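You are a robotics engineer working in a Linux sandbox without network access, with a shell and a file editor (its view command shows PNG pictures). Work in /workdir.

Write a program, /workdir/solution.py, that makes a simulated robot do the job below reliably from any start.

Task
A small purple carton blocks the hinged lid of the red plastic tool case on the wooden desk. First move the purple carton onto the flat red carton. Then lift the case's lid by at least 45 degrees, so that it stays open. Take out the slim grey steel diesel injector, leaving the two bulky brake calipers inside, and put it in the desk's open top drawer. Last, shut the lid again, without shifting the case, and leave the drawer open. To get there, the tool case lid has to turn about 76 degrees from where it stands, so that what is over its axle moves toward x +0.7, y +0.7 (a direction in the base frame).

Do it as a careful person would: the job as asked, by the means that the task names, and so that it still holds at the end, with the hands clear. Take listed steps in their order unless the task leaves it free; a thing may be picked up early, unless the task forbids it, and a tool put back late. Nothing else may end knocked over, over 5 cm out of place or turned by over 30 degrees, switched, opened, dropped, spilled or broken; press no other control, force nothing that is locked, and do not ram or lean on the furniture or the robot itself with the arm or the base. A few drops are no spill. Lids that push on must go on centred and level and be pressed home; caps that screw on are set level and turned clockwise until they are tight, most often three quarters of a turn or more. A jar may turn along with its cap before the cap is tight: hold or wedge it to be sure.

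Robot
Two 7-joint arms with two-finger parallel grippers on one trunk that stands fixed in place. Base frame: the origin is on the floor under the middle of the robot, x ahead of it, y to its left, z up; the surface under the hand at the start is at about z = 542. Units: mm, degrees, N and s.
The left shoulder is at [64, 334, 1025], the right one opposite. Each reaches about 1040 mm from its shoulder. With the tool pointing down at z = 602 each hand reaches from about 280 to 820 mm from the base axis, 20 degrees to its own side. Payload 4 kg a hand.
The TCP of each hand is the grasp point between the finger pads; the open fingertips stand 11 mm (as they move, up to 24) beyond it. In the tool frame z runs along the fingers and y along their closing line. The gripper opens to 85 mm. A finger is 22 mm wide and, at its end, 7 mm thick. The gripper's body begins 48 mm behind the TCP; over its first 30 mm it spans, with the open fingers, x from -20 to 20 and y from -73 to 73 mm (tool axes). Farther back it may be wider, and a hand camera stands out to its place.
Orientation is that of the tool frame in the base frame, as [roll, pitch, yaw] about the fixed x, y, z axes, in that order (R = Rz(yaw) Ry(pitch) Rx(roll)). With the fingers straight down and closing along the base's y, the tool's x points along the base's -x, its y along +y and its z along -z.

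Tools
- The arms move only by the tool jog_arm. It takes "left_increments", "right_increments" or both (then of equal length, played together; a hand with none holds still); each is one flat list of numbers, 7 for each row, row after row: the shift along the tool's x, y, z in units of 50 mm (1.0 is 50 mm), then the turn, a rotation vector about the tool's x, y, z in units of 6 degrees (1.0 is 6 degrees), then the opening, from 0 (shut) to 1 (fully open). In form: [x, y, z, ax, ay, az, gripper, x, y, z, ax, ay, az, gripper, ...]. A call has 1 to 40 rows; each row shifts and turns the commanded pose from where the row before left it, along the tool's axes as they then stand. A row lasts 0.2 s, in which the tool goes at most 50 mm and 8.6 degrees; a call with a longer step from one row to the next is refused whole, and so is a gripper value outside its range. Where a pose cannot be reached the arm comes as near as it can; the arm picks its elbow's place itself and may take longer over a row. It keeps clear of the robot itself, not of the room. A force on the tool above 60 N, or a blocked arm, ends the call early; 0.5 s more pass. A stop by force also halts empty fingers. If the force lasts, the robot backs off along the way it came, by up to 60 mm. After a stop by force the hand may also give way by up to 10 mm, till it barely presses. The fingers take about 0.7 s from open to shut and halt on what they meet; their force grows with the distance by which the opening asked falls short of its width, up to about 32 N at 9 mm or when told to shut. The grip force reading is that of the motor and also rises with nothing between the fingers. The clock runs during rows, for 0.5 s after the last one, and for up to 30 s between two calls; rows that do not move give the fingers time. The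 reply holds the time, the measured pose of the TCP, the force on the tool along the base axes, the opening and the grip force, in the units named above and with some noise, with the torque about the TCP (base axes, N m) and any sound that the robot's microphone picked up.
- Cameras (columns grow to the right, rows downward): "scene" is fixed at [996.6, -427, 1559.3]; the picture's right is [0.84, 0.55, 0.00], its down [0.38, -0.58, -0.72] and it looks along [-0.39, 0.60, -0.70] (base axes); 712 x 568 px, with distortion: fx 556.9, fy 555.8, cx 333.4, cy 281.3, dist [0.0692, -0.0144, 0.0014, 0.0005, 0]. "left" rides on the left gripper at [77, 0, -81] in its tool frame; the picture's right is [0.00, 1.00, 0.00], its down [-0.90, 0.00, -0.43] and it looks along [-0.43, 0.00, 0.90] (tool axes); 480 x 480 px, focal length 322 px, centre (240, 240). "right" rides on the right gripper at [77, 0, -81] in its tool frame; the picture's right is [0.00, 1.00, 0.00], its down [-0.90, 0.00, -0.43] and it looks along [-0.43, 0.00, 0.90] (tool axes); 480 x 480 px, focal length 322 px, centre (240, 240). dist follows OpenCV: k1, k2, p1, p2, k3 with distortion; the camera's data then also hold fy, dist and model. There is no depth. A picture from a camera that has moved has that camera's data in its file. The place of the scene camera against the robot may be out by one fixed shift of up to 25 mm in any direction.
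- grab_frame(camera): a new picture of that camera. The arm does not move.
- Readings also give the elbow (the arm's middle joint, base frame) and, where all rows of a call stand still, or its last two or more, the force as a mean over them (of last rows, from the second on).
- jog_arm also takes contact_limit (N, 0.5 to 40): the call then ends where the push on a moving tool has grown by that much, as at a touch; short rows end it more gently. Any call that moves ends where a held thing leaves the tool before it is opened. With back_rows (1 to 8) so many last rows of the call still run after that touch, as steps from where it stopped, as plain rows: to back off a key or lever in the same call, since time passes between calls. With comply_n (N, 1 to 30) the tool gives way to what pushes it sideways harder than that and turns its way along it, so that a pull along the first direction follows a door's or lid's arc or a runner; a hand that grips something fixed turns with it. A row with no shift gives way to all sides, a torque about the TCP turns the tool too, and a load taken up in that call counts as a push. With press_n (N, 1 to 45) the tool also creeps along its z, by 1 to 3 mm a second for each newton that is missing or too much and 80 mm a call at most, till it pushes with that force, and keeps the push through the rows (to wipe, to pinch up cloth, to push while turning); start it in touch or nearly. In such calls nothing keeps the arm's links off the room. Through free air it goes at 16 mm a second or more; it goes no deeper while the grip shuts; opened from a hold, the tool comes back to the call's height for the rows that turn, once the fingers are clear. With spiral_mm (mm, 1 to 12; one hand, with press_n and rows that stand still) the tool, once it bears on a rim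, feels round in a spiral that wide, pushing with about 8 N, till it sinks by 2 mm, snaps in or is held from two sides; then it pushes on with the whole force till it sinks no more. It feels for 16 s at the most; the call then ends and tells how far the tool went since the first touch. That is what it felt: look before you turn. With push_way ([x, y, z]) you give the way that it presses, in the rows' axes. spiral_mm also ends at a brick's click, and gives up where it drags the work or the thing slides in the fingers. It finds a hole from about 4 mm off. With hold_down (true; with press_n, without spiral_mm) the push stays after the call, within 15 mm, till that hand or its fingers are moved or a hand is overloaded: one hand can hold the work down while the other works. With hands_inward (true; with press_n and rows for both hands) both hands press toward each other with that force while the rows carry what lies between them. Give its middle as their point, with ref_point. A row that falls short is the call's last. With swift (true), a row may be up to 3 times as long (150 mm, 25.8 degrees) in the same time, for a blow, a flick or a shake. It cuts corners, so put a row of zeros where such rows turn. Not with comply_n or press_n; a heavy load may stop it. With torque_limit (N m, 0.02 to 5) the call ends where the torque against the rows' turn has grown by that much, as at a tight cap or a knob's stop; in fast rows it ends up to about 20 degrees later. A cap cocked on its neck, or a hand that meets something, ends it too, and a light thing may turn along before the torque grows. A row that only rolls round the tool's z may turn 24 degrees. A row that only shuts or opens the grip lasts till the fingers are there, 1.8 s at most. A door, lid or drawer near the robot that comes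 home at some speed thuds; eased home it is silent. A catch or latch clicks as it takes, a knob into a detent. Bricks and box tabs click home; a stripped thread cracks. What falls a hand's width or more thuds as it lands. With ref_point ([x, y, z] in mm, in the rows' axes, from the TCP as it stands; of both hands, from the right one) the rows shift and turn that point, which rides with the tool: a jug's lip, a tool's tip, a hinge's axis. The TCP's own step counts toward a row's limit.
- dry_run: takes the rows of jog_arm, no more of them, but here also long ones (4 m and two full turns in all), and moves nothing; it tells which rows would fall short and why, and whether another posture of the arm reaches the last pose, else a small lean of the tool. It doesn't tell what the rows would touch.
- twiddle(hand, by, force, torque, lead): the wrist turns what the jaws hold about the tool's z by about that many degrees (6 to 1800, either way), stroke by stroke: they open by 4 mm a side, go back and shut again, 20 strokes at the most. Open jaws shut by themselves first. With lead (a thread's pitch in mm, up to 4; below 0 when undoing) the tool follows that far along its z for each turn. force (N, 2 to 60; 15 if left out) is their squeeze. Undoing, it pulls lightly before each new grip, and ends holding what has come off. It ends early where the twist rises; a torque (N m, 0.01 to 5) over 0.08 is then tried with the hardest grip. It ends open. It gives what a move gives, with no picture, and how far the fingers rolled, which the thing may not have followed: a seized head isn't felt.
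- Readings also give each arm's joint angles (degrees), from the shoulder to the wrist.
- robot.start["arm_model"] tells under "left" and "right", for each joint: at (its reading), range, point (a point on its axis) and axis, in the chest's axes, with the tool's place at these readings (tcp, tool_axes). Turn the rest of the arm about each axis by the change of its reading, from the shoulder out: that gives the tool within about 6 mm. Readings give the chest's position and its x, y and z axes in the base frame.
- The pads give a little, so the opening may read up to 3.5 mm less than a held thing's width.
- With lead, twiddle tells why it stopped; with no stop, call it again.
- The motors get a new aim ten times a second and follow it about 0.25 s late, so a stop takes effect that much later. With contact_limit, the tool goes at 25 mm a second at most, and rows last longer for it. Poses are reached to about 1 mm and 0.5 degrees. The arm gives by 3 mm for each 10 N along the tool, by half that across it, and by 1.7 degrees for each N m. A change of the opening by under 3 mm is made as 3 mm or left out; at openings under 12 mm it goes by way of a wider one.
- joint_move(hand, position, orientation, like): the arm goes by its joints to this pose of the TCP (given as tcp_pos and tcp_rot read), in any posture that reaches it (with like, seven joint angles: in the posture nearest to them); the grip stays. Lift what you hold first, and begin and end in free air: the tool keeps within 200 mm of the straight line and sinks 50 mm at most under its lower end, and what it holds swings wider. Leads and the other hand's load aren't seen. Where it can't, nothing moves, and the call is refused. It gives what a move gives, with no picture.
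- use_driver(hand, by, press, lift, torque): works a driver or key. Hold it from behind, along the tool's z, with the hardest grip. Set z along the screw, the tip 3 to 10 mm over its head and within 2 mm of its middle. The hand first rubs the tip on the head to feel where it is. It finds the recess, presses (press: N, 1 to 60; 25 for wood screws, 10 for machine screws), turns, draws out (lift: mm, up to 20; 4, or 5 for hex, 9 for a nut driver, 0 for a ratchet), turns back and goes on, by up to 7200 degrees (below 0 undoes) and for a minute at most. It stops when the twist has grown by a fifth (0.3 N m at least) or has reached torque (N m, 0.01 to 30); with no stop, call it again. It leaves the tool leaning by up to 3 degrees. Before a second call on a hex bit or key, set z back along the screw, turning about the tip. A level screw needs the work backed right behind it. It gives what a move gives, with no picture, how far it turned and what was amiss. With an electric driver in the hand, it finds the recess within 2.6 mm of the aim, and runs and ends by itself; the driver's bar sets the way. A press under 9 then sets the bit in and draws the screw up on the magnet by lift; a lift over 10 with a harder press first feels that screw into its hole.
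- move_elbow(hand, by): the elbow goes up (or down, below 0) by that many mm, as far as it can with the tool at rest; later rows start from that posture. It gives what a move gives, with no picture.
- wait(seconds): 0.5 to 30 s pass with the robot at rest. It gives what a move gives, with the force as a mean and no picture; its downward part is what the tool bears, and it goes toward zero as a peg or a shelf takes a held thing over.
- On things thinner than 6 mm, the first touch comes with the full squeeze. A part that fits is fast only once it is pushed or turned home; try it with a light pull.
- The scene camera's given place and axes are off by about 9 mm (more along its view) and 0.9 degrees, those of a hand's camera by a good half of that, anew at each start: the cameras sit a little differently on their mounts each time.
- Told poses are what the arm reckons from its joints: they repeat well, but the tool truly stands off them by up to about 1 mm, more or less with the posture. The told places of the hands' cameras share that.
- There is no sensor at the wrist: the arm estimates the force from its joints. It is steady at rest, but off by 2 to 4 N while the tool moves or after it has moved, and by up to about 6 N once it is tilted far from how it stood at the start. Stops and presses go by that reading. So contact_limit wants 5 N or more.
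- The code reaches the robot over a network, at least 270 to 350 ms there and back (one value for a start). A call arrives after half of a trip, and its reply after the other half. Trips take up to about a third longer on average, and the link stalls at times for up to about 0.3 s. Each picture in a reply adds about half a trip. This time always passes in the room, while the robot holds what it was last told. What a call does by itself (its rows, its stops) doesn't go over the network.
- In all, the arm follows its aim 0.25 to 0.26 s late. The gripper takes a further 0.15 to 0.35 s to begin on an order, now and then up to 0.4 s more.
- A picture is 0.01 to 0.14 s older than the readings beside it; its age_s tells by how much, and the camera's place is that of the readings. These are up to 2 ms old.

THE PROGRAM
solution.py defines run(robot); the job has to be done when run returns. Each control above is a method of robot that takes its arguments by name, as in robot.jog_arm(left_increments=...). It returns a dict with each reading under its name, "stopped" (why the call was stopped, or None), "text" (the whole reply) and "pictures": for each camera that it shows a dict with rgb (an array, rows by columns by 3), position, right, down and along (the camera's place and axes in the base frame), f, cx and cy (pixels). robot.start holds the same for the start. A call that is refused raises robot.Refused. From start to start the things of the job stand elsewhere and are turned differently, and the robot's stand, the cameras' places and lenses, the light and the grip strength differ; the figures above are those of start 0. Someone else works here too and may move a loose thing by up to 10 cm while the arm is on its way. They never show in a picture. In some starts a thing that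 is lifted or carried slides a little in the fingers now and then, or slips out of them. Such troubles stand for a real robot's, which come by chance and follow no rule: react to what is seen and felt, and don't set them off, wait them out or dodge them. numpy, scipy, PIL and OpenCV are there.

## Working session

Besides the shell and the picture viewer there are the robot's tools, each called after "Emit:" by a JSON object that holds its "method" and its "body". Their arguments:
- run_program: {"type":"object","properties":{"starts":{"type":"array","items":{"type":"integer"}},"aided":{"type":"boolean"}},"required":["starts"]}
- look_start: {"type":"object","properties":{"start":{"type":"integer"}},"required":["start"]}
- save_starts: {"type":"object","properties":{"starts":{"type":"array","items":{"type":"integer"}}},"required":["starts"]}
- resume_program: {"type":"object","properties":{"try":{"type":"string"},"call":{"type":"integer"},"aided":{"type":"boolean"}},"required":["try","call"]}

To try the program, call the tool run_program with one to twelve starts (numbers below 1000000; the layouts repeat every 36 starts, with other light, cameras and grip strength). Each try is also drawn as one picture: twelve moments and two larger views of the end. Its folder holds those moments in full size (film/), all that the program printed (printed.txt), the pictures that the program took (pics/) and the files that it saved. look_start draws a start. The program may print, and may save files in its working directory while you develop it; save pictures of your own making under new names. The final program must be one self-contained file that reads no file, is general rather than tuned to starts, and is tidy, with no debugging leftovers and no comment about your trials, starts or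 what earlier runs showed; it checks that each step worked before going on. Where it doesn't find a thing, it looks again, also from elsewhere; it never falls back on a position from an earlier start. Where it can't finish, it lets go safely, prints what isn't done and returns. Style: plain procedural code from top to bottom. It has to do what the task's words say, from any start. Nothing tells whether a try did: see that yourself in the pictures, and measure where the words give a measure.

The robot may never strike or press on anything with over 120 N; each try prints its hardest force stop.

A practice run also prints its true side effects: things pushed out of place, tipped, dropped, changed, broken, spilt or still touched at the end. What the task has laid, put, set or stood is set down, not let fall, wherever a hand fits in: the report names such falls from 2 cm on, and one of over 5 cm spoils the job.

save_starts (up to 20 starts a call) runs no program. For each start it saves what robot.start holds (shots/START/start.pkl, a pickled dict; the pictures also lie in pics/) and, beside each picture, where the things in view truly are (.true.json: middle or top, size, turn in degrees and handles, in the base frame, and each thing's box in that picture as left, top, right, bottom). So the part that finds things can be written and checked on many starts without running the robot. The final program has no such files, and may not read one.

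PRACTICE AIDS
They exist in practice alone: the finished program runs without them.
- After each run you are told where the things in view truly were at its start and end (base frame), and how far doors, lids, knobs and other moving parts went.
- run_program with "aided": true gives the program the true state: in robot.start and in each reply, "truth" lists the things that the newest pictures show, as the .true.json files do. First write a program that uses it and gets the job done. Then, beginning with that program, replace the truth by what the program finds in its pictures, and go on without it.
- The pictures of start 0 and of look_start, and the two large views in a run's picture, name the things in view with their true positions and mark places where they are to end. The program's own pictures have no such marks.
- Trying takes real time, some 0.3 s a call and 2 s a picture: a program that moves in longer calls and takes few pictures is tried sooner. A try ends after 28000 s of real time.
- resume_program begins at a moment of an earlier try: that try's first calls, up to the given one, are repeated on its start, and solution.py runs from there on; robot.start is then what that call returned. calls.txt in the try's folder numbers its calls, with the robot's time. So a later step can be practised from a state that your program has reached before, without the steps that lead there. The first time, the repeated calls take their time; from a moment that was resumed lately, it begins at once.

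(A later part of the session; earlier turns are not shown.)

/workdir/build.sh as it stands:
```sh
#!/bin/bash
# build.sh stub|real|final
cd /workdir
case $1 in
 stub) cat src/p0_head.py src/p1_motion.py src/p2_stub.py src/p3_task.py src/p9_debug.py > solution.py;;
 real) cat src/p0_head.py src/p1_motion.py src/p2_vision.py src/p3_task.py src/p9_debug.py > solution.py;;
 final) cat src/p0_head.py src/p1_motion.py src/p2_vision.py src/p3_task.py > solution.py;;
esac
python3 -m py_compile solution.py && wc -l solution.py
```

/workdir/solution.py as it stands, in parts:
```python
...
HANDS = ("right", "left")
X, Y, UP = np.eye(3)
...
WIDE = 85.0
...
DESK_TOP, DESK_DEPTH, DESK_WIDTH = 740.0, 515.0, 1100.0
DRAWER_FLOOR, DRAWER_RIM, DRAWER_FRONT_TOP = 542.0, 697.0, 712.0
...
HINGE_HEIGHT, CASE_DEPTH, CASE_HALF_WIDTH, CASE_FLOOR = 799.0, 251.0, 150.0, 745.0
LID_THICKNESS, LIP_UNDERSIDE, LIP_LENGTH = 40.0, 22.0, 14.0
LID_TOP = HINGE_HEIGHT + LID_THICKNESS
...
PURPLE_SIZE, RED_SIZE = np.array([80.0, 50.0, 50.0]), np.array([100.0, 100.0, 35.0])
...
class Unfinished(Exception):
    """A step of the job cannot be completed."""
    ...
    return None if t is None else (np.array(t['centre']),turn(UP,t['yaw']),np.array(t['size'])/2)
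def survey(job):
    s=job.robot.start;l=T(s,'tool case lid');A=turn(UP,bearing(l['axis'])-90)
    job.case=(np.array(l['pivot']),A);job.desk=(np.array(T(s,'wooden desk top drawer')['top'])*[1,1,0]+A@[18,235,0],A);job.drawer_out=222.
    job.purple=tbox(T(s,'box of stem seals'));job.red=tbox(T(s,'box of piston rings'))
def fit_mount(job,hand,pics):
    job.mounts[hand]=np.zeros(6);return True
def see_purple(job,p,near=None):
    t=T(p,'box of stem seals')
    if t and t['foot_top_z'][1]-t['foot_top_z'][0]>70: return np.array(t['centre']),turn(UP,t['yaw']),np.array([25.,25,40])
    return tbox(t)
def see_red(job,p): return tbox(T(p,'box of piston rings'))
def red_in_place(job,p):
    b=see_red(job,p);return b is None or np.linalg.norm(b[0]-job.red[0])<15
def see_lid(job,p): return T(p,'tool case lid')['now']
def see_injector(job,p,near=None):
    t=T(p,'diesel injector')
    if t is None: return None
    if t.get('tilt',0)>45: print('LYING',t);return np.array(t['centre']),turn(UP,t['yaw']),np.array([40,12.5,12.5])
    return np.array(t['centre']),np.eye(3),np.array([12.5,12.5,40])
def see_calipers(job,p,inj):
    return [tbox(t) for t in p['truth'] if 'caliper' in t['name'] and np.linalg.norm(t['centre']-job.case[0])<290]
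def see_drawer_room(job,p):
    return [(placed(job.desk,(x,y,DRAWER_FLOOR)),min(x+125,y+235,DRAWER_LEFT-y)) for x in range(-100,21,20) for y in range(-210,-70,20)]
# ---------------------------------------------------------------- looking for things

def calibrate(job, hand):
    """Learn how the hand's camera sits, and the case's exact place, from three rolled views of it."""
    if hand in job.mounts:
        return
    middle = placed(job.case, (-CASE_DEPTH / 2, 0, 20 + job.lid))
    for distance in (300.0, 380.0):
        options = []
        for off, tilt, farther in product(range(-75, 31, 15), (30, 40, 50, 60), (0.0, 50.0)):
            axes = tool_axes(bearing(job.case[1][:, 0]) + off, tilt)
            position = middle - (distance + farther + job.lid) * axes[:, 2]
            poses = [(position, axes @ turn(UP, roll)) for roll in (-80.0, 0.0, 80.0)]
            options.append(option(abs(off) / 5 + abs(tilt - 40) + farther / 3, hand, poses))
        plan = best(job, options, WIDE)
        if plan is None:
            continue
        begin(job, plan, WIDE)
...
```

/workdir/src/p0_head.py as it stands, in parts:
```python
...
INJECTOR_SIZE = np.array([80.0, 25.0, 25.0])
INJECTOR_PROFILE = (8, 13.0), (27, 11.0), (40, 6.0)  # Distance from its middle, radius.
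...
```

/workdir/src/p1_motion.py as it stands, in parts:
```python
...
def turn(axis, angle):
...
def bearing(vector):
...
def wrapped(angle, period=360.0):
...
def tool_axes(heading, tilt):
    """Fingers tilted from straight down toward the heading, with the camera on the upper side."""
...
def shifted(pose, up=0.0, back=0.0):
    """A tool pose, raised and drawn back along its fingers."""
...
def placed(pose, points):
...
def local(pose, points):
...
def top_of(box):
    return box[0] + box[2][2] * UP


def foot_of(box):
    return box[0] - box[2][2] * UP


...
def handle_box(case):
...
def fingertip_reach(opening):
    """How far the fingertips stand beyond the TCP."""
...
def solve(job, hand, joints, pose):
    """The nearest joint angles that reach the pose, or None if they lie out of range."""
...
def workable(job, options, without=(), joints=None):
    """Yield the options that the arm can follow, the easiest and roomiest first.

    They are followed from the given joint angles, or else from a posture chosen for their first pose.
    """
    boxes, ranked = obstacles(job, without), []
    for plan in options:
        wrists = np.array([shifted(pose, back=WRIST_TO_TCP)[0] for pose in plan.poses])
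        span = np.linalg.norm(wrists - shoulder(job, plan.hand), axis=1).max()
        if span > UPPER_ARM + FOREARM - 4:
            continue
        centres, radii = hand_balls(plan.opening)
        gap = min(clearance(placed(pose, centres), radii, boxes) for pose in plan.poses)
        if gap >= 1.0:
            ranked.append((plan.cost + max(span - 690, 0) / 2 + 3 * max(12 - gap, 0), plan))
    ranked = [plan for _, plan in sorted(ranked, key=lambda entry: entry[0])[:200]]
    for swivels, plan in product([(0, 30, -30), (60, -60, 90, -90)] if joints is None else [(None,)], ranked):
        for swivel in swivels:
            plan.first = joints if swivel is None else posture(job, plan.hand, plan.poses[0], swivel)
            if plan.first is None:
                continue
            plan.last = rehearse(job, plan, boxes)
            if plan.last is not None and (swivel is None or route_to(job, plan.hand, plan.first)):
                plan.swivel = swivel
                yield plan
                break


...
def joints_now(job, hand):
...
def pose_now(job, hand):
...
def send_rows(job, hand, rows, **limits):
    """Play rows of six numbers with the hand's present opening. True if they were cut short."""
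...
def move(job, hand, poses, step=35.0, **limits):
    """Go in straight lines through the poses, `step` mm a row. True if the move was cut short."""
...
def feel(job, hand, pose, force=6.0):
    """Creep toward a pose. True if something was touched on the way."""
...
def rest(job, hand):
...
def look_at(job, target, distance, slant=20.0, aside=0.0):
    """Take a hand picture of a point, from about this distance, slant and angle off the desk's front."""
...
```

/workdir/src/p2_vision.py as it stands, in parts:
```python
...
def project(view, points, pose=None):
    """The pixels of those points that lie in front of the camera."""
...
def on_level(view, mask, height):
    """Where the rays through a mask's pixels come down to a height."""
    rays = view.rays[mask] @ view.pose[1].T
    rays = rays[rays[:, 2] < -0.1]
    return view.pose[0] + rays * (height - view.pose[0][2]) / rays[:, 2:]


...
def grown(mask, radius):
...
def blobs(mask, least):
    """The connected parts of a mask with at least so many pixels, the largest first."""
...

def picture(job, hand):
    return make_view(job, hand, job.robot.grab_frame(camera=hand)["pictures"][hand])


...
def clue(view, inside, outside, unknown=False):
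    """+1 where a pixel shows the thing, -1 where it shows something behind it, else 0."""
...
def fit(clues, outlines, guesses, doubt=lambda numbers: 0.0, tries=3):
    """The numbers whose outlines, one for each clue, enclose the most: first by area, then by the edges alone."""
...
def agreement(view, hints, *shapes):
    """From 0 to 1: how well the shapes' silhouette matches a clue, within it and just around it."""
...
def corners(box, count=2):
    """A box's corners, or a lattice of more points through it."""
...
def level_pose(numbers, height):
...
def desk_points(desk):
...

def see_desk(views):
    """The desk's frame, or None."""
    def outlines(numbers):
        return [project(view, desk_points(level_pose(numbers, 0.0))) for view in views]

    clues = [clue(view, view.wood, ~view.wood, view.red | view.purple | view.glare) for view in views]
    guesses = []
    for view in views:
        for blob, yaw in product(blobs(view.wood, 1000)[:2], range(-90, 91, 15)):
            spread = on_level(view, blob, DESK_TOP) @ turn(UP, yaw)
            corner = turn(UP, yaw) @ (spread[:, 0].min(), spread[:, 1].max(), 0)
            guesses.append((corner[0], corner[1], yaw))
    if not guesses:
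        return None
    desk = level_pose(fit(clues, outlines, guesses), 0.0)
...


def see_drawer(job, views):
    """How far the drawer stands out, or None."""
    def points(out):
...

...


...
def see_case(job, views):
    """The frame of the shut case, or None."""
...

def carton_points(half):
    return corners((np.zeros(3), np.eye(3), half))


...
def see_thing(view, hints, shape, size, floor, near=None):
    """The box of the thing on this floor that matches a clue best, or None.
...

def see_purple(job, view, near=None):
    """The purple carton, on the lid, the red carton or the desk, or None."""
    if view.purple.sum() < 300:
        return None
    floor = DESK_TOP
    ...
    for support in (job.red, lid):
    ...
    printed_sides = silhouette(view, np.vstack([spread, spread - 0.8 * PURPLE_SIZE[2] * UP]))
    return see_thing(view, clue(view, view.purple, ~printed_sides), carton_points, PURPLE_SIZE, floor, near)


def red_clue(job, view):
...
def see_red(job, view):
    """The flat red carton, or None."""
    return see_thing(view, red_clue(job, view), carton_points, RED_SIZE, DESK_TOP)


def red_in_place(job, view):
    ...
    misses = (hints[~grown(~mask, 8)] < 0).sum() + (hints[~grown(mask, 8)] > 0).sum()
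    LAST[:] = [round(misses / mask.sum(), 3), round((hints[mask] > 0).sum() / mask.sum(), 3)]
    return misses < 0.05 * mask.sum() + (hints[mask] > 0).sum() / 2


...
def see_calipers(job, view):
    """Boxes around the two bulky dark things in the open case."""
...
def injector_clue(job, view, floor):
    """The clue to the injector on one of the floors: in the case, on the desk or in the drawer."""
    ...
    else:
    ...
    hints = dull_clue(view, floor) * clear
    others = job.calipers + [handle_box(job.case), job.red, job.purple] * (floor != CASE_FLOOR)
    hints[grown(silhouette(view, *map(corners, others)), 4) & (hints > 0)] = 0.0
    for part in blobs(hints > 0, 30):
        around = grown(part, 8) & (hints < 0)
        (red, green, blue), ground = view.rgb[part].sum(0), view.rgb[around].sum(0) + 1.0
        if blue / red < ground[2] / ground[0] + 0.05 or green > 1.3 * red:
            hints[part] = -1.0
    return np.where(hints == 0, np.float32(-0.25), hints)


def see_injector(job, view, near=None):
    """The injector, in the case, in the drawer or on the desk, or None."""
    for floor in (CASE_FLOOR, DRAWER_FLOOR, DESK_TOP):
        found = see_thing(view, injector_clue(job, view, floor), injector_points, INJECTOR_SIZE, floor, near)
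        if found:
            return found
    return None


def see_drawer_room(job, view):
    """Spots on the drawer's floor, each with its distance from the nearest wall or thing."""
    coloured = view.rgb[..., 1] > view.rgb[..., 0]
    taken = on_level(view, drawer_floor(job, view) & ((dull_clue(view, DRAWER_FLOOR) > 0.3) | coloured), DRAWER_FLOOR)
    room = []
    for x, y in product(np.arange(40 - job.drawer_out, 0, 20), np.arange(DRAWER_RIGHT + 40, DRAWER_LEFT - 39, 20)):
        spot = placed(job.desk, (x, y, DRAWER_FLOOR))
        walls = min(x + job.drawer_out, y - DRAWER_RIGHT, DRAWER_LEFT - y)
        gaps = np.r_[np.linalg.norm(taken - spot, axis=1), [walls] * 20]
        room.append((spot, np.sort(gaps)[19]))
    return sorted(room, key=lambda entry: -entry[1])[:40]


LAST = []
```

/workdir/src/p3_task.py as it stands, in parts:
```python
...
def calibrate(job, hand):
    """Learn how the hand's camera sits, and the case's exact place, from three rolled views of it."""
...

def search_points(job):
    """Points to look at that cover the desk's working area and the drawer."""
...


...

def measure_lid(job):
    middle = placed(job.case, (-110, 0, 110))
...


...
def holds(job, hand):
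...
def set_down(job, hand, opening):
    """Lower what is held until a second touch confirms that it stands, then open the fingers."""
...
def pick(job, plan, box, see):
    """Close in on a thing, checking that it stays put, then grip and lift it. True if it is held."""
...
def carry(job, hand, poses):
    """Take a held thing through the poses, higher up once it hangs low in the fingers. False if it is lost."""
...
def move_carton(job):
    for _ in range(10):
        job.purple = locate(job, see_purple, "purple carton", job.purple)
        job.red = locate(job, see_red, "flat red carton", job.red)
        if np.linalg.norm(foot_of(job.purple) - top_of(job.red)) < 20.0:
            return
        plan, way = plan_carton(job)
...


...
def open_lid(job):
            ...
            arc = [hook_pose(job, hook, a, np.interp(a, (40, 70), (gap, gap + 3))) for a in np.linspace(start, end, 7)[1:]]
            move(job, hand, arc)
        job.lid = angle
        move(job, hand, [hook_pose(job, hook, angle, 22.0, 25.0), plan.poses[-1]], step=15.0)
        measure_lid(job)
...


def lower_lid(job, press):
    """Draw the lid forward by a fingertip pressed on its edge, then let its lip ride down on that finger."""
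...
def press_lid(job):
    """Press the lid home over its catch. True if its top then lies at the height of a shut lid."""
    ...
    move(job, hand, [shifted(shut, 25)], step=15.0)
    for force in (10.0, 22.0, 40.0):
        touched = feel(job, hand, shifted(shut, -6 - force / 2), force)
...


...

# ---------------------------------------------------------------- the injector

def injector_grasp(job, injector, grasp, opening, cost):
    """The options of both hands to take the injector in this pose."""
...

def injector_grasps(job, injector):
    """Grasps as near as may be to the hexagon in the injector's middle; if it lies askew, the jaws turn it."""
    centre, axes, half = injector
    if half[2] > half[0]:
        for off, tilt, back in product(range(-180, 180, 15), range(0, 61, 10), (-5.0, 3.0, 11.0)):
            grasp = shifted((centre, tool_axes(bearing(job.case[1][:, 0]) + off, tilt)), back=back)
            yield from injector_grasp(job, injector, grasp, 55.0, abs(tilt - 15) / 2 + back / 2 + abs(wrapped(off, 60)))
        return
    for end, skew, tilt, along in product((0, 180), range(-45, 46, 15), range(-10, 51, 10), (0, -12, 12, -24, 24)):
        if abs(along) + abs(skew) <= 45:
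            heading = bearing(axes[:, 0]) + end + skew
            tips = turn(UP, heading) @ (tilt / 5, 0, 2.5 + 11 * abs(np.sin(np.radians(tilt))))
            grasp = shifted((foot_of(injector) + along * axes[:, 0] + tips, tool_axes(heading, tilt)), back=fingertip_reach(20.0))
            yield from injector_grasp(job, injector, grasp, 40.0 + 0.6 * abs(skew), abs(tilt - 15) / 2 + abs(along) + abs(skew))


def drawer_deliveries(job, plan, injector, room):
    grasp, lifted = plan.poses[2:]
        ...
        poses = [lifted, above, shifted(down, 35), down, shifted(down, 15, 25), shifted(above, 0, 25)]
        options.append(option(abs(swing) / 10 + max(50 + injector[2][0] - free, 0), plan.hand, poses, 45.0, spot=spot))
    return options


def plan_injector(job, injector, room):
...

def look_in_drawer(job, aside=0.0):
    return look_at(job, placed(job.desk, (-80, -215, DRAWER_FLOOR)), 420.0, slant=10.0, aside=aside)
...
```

View /tmp/m.png

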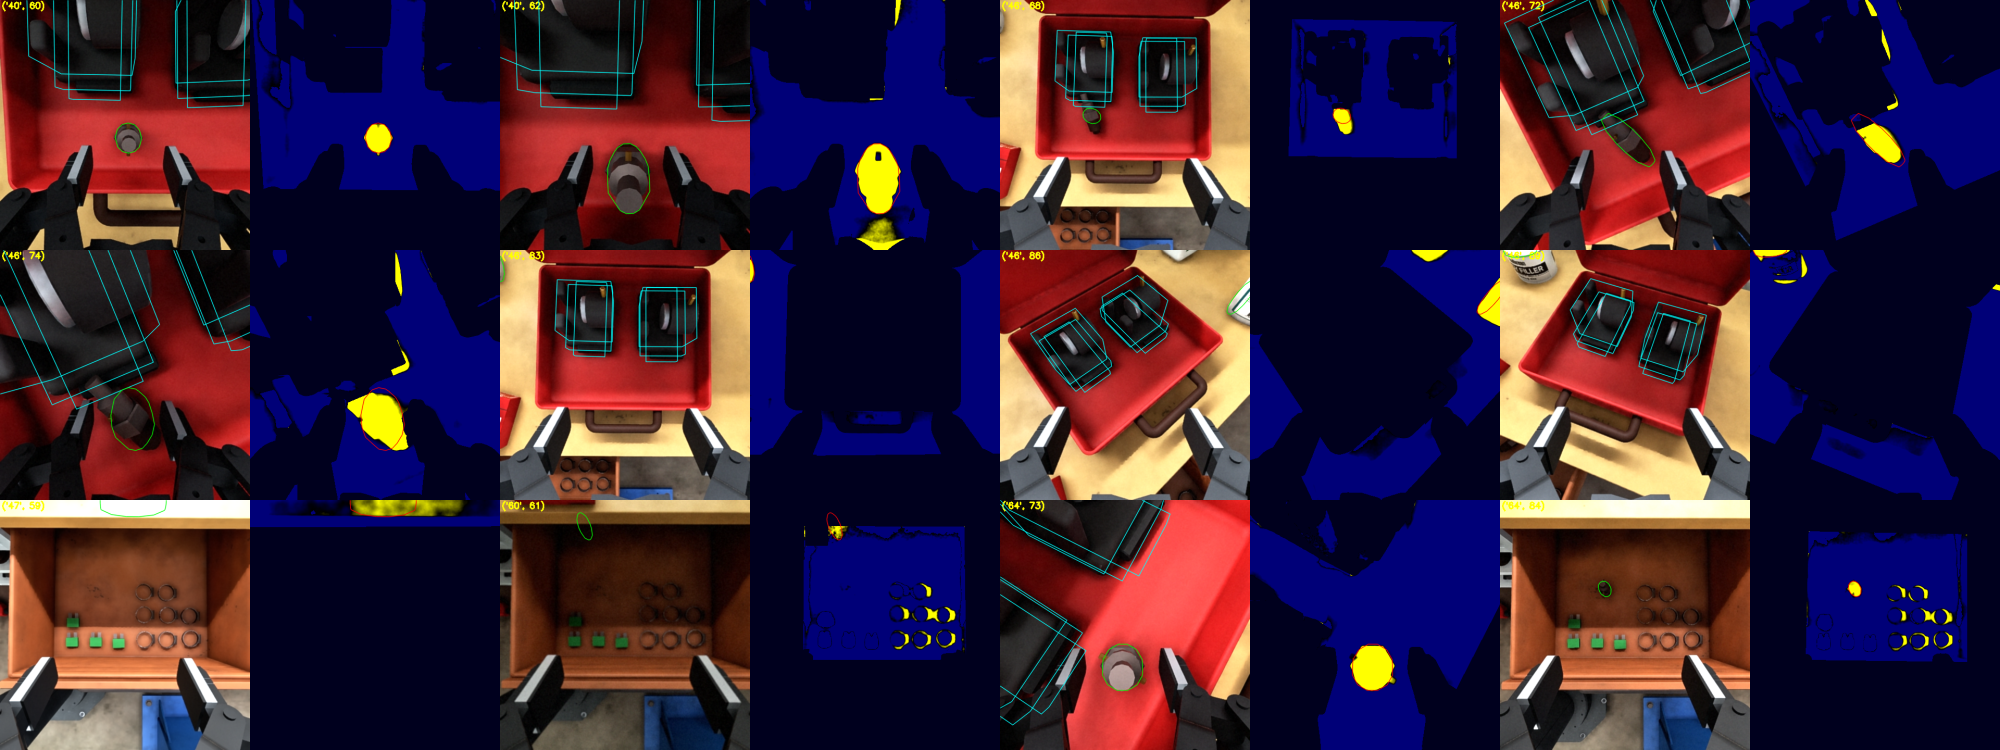

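```bash
cd /workdir && cp -r src src_bak1 && python3 - <<'E'
s=open('src/p1_motion.py').read()
s=s.replace('''    return box[0] + box[2][2] * UP
''','''    return box[0] + np.abs(box[1][2]) @ box[2] * UP
''').replace('''    return box[0] - box[2][2] * UP
''','''    return 2 * box[0] - top_of(box)
''').replace("                plan.swivel = swivel\n","")
open('src/p1_motion.py','w').write(s)

s=open('src/p2_vision.py').read()
a=s.index("def see_desk(");b=s.index("def see_drawer(")
s=s[:a]+'''def see_desk(job, views):
    """The desk's frame, or None. What the views leave open stays as it was known."""
    def outlines(numbers):
        return [project(view, desk_points(level_pose(numbers, 0.0))) for view in views]

    def doubt(numbers):
        return np.sum((numbers[:2] - job.desk[0][:2]) ** 2) if job.desk else 0.0

    clues = [clue(view, view.wood, ~view.wood, view.red | view.purple | view.glare) for view in views]
    guesses = [(*job.desk[0][:2], bearing(job.desk[1][:, 0]))] if job.desk else []
    for view in views:
        for blob, yaw in product(blobs(view.wood, 1000)[:2], range(-90, 91, 15)):
            spread = on_level(view, blob, DESK_TOP) @ turn(UP, yaw)
            corner = turn(UP, yaw) @ (spread[:, 0].min(), spread[:, 1].max(), 0)
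            guesses.append((corner[0], corner[1], yaw))
    if not guesses:
        return None
    desk = level_pose(fit(clues, outlines, guesses, doubt), 0.0)
    return desk if max(agreement(view, one, desk_points(desk)) for view, one in zip(views, clues)) > 0.55 else None


'''+s[b:]
s=s.replace('''    rays = rays[rays[:, 2] < -0.1]
    return view.pose[0] + rays * (height - view.pose[0][2]) / rays[:, 2:]
''','''    return view.pose[0] + rays * (height - view.pose[0][2]) / np.minimum(rays[:, 2:], -0.05)
''')
a=s.index("def carton_points(");b=s.index("def see_purple(")
s=s[:a]+'''def see_carton(view, hints, halves, floor):
    """The box on this floor, with one of these half sizes, that matches a clue best, or None."""
    def match(half):
        def box(numbers):
            return *level_pose(numbers, floor + half[2]), half

        middles = [on_level(view, part, floor + half[2]).mean(0) for part in parts]
        guesses = [(x, y, yaw) for (x, y, _), yaw in product(middles, range(0, 180, 20))]
        found = box(fit([hints], lambda numbers: [project(view, corners(box(numbers)))], guesses))
        return agreement(view, hints, corners(found)), found

    parts = blobs(hints > 0, 100)[:8]
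    return max([(0.6, None)] + [match(half) for half in halves if parts], key=lambda entry: entry[0])[1]


'''+s[b:]
s=s.replace('''or the desk, or None."""
    if view.purple''','''or the desk, or None. `near` tells which way up it is."""
    if view.purple''')
s=s.replace("    return see_thing(view, clue(view, view.purple, ~printed_sides), carton_points, PURPLE_SIZE, floor, near)","    halves = [near[2]] if near else [PURPLE_SIZE / 2, PURPLE_SIZE[::-1] / 2]\n    return see_carton(view, clue(view, view.purple, ~printed_sides), halves, floor)")
s=s.replace("see_thing(view, red_clue(job, view), carton_points, RED_SIZE, DESK_TOP)","see_carton(view, red_clue(job, view), [RED_SIZE / 2], DESK_TOP)")
a=s.index("    for part in blobs(hints > 0, 30):");b=s.index("def see_drawer_room(")
s=s[:a]+'''    for part in blobs(hints > 0, 30):
        (red, green, blue), ground = view.rgb[part].mean(0), view.rgb[grown(part, 8) & ~grown(part, 2)].mean(0)
        if blue * ground[0] < red * (ground[2] + 0.03 * ground[0]) or green > 1.3 * red or red > 0.85 * ground[0]:
            hints[part] = -1.0
    return np.where(hints == 0, np.float32(-0.2), hints)


def injector_box(numbers, floor):
    """The injector resting on the floor, from its place, the bearing of its length and its tilt from upright."""
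    axes = turn(UP, numbers[2]) @ turn(Y, numbers[3] - 90.0)
    height = max(along * abs(axes[2, 0]) + radius * abs(axes[2, 2]) for along, radius in INJECTOR_PROFILE)
    return np.array([numbers[0], numbers[1], floor + height]), axes, INJECTOR_SIZE / 2


@cache
def injector_points():
    return np.array([(sign * along, *(radius * turn(UP, angle)[:2, 0]))
                     for (along, radius), sign, angle in product(INJECTOR_PROFILE, (-1, 1), range(0, 360, 30))])


def see_injector(job, views, floor):
    """The injector, standing, lying or leaning on this floor, or None."""
    def shape(numbers):
        return placed(injector_box(numbers, floor), injector_points())

    clues, guesses = [injector_clue(job, view, floor) for view in views], []
    stances = [(0, 0)] + list(product(range(0, 360, 20), (45, 70, 90)))
    for view, hints in zip(views, clues):
        for part, stance in product(blobs(hints > 0, 60)[:6], stances):
            middle = on_level(view, part, injector_box((0, 0, *stance), floor)[0][2]).mean(0)
            guesses.append((middle[0], middle[1], *stance))
    if not guesses:
        return None
    numbers = fit(clues, lambda numbers: [project(view, shape(numbers)) for view in views], guesses, tries=6)
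    matches = [agreement(view, hints, shape(numbers)) for view, hints in zip(views, clues)]
    return injector_box(numbers, floor) if max(matches) > 0.7 and min(matches) > 0.45 else None


def floor_under(job, point):
    x, y, _ = local(job.case, point)
    if point[2] < DRAWER_RIM:
        return DRAWER_FLOOR
    return CASE_FLOOR if -CASE_DEPTH < x < 0 and abs(y) < CASE_HALF_WIDTH else DESK_TOP


def follow_injector(job, view, near):
    """The injector in a close view, if it is still turned as it was, or None."""
    def shape(shift):
        return placed(near, injector_points()) + (*shift, 0)

    hints = injector_clue(job, view, floor_under(job, near[0]))
    shift = fit([hints], lambda shift: [project(view, shape(shift))], [(0, 0)], lambda shift: shift @ shift)
    return (near[0] + (*shift, 0), *near[1:]) if agreement(view, hints, shape(shift)) > 0.55 else None


'''+s[b:]
s=s.replace("\n\nLAST = []\n","\n").replace("    LAST[:] = [round(misses / mask.sum(), 3), round((hints[mask] > 0).sum() / mask.sum(), 3)]\n","")
s=s.replace("others = job.calipers + [handle_box(job.case), job.red, job.purple] * (floor != CASE_FLOOR)","others = job.calipers if floor == CASE_FLOOR else [handle_box(job.case), job.red, job.purple]")
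open('src/p2_vision.py','w').write(s+"\n")

s=open('src/p3_task.py').read()
a=s.index("def search_points(");b=s.index("def measure_lid(")
s=s[:a]+'''def survey(job):
    """Find the desk, its drawer and the case from where the hands are, then measure them from nearer by."""
    poses = {hand: pose_now(job, hand) for hand in HANDS}
    for axis, angle in ((Y, 0.0), (Y, -20.0), (X, -20.0), (X, 20.0), (Y, 15.0)):
        for hand, (position, axes) in poses.items() if angle else ():
            move(job, hand, [(position, turn(axis, angle) @ axes)])
        views = [picture(job, hand) for hand in HANDS]
        job.desk = see_desk(job, views)
        job.drawer_out = job.desk and see_drawer(job, views)
        job.case = job.drawer_out and see_case(job, views)
        if job.case:
            break
        job.desk = None
    else:
        raise Unfinished("the desk with its open drawer and the tool case cannot be found")
    calibrate(job, HANDS[0])
    view = look_at(job, placed(job.desk, (30, -150, DESK_TOP)), 500.0, slant=10.0)
    job.desk = see_desk(job, [view]) or job.desk
    job.drawer_out = see_drawer(job, [view]) or job.drawer_out
    job.red = see_red(job, view)


def search_points(job):
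    """Points to look at that cover the case and the desk's working area."""
    around = [placed(job.desk, (x, y, DESK_TOP)) for x, y in ((130, -150), (80, -450), (380, -200))]
    return [placed(job.case, (-CASE_DEPTH / 2, 0, LID_THICKNESS))] + around


def locate(job, see, name, last_seen):
    """Find a carton where it was last seen, or else anywhere on the desk, and measure it in a view aimed at it."""
    targets = [(last_seen[0], 300.0)] if last_seen else []
    for target, distance in targets + [(point, 420.0) for point in search_points(job)]:
        found = see(job, look_at(job, target, distance))
        if found and np.linalg.norm(found[0] - target) > 100.0:
            found = see(job, look_at(job, found[0], 300.0))
        if found:
            return found
    raise Unfinished(f"the {name} cannot be found")


'''+s[b:]
s=s.replace('''        job.purple = locate(job, see_purple, "purple carton", job.purple)
        job.red = locate(job, see_red, "flat red carton", job.red)
''','''        job.red = locate(job, see_red, "flat red carton", job.red)
        job.purple = locate(job, see_purple, "purple carton", job.purple)
''')
s=s.replace("        picture(job, hand)\n        feel(","        feel(")
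s=s.replace("            move(job, hand, arc)\n        job.lid = angle\n","            if move(job, hand, arc):\n                raise Unfinished(\"the lid is held fast\")\n        job.lid = angle\n")
a=s.index("    for force in (10.0, 22.0, 40.0):");b=s.index("# ---------------------------------------------------------------- the injector")
s=s[:a]+'''    feel(job, hand, shifted(shut, -10), 8.0)
    for force in (15.0, 25.0, 35.0, 45.0):
        if pose_now(job, hand)[0][2] > shut[0][2] + 3.0:
            send_rows(job, hand, np.zeros((6, 6)), press_n=force, push_way=(-UP @ shut[1]).tolist())
    home = pose_now(job, hand)[0][2] <= shut[0][2] + 3.0
    move(job, hand, [gate], step=15.0)
    return home


def shut_lid(job):
    measure_lid(job)
    for press in (4.0, 6.0, 8.0, 10.0):
        if job.lid > 6.0:
            lower_lid(job, press)
        if job.lid <= 6.0:
            home = press_lid(job)
            measure_lid(job)
            if home and job.lid < 1.6:
                return
    raise Unfinished("the lid does not shut")


'''+s[b:]
a=s.index("def injector_grasps(");b=s.index("def drawer_deliveries(")
s=s[:a]+'''def injector_grasps(job, injector):
    """Grasps as near as may be to the hexagon in the injector's middle; if it lies askew, the jaws turn it."""
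    centre, length = injector[0], injector[1][:, 0]
    if abs(length[2]) > 0.95:
        for off, tilt, back in product(range(-180, 180, 15), range(0, 61, 10), (-5.0, 3.0, 11.0)):
            grasp = shifted((centre, tool_axes(bearing(job.case[1][:, 0]) + off, tilt)), back=back)
            yield from injector_grasp(job, injector, grasp, 55.0, abs(tilt - 15) / 2 + back / 2 + abs(wrapped(off, 60)))
        return
    for end, skew, tilt, along in product((0, 180), range(-45, 46, 15), range(-10, 51, 10), (0, -12, 12, -24, 24)):
        if abs(along) + abs(skew) <= 45:
            heading = bearing(length) + end + skew
            tips = turn(UP, heading) @ (tilt / 5, 0, 11 * abs(np.sin(np.radians(tilt))) - 10)
            grasp = shifted((centre + along * length + tips, tool_axes(heading, tilt)), back=fingertip_reach(20.0))
            yield from injector_grasp(job, injector, grasp, 40.0 + 0.6 * abs(skew), abs(tilt - 15) / 2 + abs(along) + abs(skew))


'''+s[b:]
s=s.replace("max(50 + injector[2][0] - free, 0)","max(75 - free, 0)")
a=s.index("def look_in_drawer(")
s=s[:a]+'''def look_in_drawer(job, slant=10.0):
    return look_at(job, placed(job.desk, (-80, -215, DRAWER_FLOOR)), 420.0, slant)


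def look_for_injector(job, target, floor, aside):
    """Look down on a place and, if the injector seems to be there, once more from the side."""
    view = look_at(job, target, 300.0, slant=10.0)
    if floor == CASE_FLOOR:
        job.calipers = see_calipers(job, view)
    if blobs(injector_clue(job, view, floor) > 0, 200):
        return see_injector(job, [view, look_at(job, target, 300.0, slant=30.0, aside=aside)], floor)
    return None


def find_injector(job):
    """Look for the injector in the case, in the drawer, all over the desk, and once more from other sides."""
    inside, before = (placed(job.case, (x, 0, -20)) for x in (-150, -CASE_DEPTH - 50))
    for aside, slant in ((-40.0, 10.0), (40.0, 30.0)):
        found = look_for_injector(job, inside, CASE_FLOOR, aside)
        found = found or see_injector(job, [look_in_drawer(job, slant)], DRAWER_FLOOR)
        for target in [before] + search_points(job)[1:3]:
            found = found or look_for_injector(job, target, DESK_TOP, aside)
        if found:
            return found
    return None


def move_injector(job):
    room = see_drawer_room(job, look_in_drawer(job))
    injector, over_drawer = find_injector(job), False
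    for _ in range(10):
        if injector is None and over_drawer:
            print("The injector left the fingers in the drawer, but it does not show there.")
            return
        if injector is None:
            raise Unfinished("the injector cannot be found")
        if floor_under(job, injector[0]) == DRAWER_FLOOR:
            return
        plan, way = plan_injector(job, injector, room)
        hand = plan.hand
        if pick(job, plan, injector, follow_injector):
            if carry(job, hand, way.poses[1:3]):
                set_down(job, hand, 45.0)
                move(job, hand, way.poses[4:], step=20.0)
            else:
                pose = pose_now(job, hand)
                move(job, hand, [shifted(pose, way.poses[0][0][2] + 20 - pose[0][2])], step=20.0)
        over_drawer = local(job.desk, pose_now(job, hand)[0])[0] < 0
        injector = over_drawer and see_injector(job, [look_in_drawer(job)], DRAWER_FLOOR) or find_injector(job)
    raise Unfinished("the injector does not stay in the fingers")


# ---------------------------------------------------------------- the job

def put_hands_away(job):
    for hand in HANDS:
        rest(job, hand)


def let_go(job):
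    """Set down whatever a hand holds, and draw a hand that is down at the work clear of it."""
    for hand in HANDS:
        if holds(job, hand):
            set_down(job, hand, min(job.now[hand + "_opening"] + 20.0, WIDE))
        pose = pose_now(job, hand)
        if hand not in job.resting and pose[0][2] < LID_TOP + CASE_DEPTH + 50:
            move(job, hand, [shifted(pose, 20, 60)], step=5.0, contact_limit=15.0)


def run(robot):
    start = robot.start
    job = SimpleNamespace(
        robot=robot, now=start, chest=(np.array(start["chest position"]), np.array(start["chest axes"]).T),
        arms={hand: {key: np.array(value) for key, value in start["arm_model"][hand].items()} for hand in HANDS},
        opening=dict.fromkeys(HANDS, WIDE), resting=set(), mounts={},
        desk=None, drawer_out=None, case=None, lid=0.0, purple=None, red=None, calipers=[])
    steps = [(survey, "finding the desk and the tool case"),
             (move_carton, "moving the purple carton onto the red one"),
             (open_lid, "opening the lid"),
             (move_injector, "putting the injector in the drawer"),
             (shut_lid, "shutting the lid"),
             (put_hands_away, "putting the hands away")]
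    setbacks = 0
    while steps and setbacks < 3:
        try:
            steps[0][0](job)
            steps.pop(0)
        except (Unfinished, robot.Refused) as reason:
            print(f"Trouble while {steps[0][1]}: {reason}.")
            setbacks += 1
            let_go(job)
    print("Not done: " + "; ".join(name for _, name in steps) + "." if steps else "The job is done.")
'''
open('src/p3_task.py','w').write(s)
E
cat > src/p9_debug.py <<'E'


# ---- development wrapper
import sys as _sys, pickle as _pickle, time as _time
_run=run
_DROP=False
_tr={}
def _wrap(name,thing):
    f=globals()[name]
    def g(job,*a,**k):
        r=f(job,*a,**k);t=_tr.get(thing)
        if name=='see_lid': print('V lid',r and round(r,1),t and t['now'])
        elif name=='fit_mount': print('V mount',r,np.round(job.mounts.get(a[0],0),2),t and np.round(local(job.case,np.array(t['pivot'])),1))
        elif name=='see_drawer': print('V drawer',r and round(r),t and np.round(local(job.desk,np.array(t['top']))+[18,235,-542],1))
        else:
            x=''
            if r and 'injector' in name: x='case %s yaw %d tilt %d'%(local(job.case,r[0]).round(),wrapped(bearing(r[1][:,0])-bearing(job.case[1][:,0]),180),np.degrees(np.arccos(abs(r[1][2,0]))))
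            if t and 'injector' in name: x+=' true %s yaw %d tilt %d'%(local(job.case,np.array(t['centre'])).round(),wrapped(t['yaw']+90-bearing(job.case[1][:,0]),180),t.get('tilt',0))
            print('V',name,r and r[0].round(),'off',r and t and (r[0]-t['centre']).round(1),x)
        return r
    globals()[name]=g
for _a in (('see_lid','tool case lid'),('fit_mount','tool case lid'),('see_drawer','wooden desk top drawer'),('see_purple','box of stem seals'),('see_red','box of piston rings'),('see_injector','diesel injector'),('follow_injector','diesel injector')): _wrap(*_a)
class _Log:
    def __init__(s,r):
        s.r=r;s.start=r.start;s.Refused=r.Refused;s.n=0;s.last=r.start;s.pics=[];s.calls=[];s.t=_time.process_time()
    def __getattr__(s,name):
        f=getattr(s.r,name)
        def g(**kw):
            st=[];fr=_sys._getframe(1);job=None
            while fr and fr.f_code.co_name!='run':
                st.append('%s:%d'%(fr.f_code.co_name,fr.f_lineno));job=job or fr.f_locals.get('job');fr=fr.f_back
            s.n+=1
            try: r=f(**kw)
            except s.Refused as e:
                print(s.n,name,st[::-1],'REFUSED',e);raise
            tag='>'.join(x for x in st[::-1] if x.split(':')[0] not in('send_rows','move','picture','travel','<listcomp>'))
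            if name=='grab_frame':
                p=dict(r['pictures'][kw['camera']]);p['png']=cv2.imencode('.png',p.pop('rgb'))[1]
                p.update(hand=kw['camera'],n=s.n,tag=tag,truth=r.get('truth'),now={k:v for k,v in s.last.items() if k not in('pictures','truth','arm_model')},
                         job={k:(type(v)(v) if isinstance(v,(dict,set)) else v) for k,v in vars(job).items() if k not in('robot','now','arms')})
                _tr.clear();_tr.update({t['name']:t for t in r.get('truth') or [] if t['name']!='wooden desk top drawer' or 'top' in t})
                s.pics.append(p);print(s.n,'pic',kw['camera'],tag)
            else:
                h=kw.get('hand') or next((k.split('_')[0] for k in kw if k.endswith('_increments')),'right')
                ex=''
                q=np.array(r[h+'_joint angles'])
                if name=='joint_move': ex='dq %.1f'%np.abs(q-kw['like']).max()
                elif name=='jog_arm':
                    p,R=pose_now(job,h);qq=joints_now(job,h)
                    for row in np.reshape(kw[h+'_increments'],(-1,7)):
                        p=p+R@row[:3]*50;R=R@turn(row[3:6],6.);qq=solve(job,h,qq,(p,R)) if qq is not None else None
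                    ex='err %.1f dq %s'%(np.linalg.norm(p-r[h+'_tcp_pos']),'-' if qq is None else '%.1f'%np.abs(q-qq).max())
                s.last=r
                print(s.n,'t%.0f'%r['clock'],name[:3],h[0],tag,np.round(r[h+'_tcp_pos']).astype(int),'F',np.round(r[h+'_force'],1),'o',r[h+'_opening'],r[h+'_finger_force'],ex,*[l for l in r['text'].split('\n') if 'heard' in l],('STOP '+r['stopped']) if r['stopped'] else '')
            return r
        return g
def run(robot):
    L=_Log(robot)
    try: _run(L)
    finally:
        st={k:v for k,v in robot.start.items()}
        _pickle.dump((st,L.pics),open('log.pkl','wb'));print('cpu %.0f'%(_time.process_time()-L.t));print(' '*3000)
E
./build.sh real; python3 -m pyflakes solution.py 2>&1 | head
```

```text
1341 solution.py
python3.13: No module named pyflakes
```

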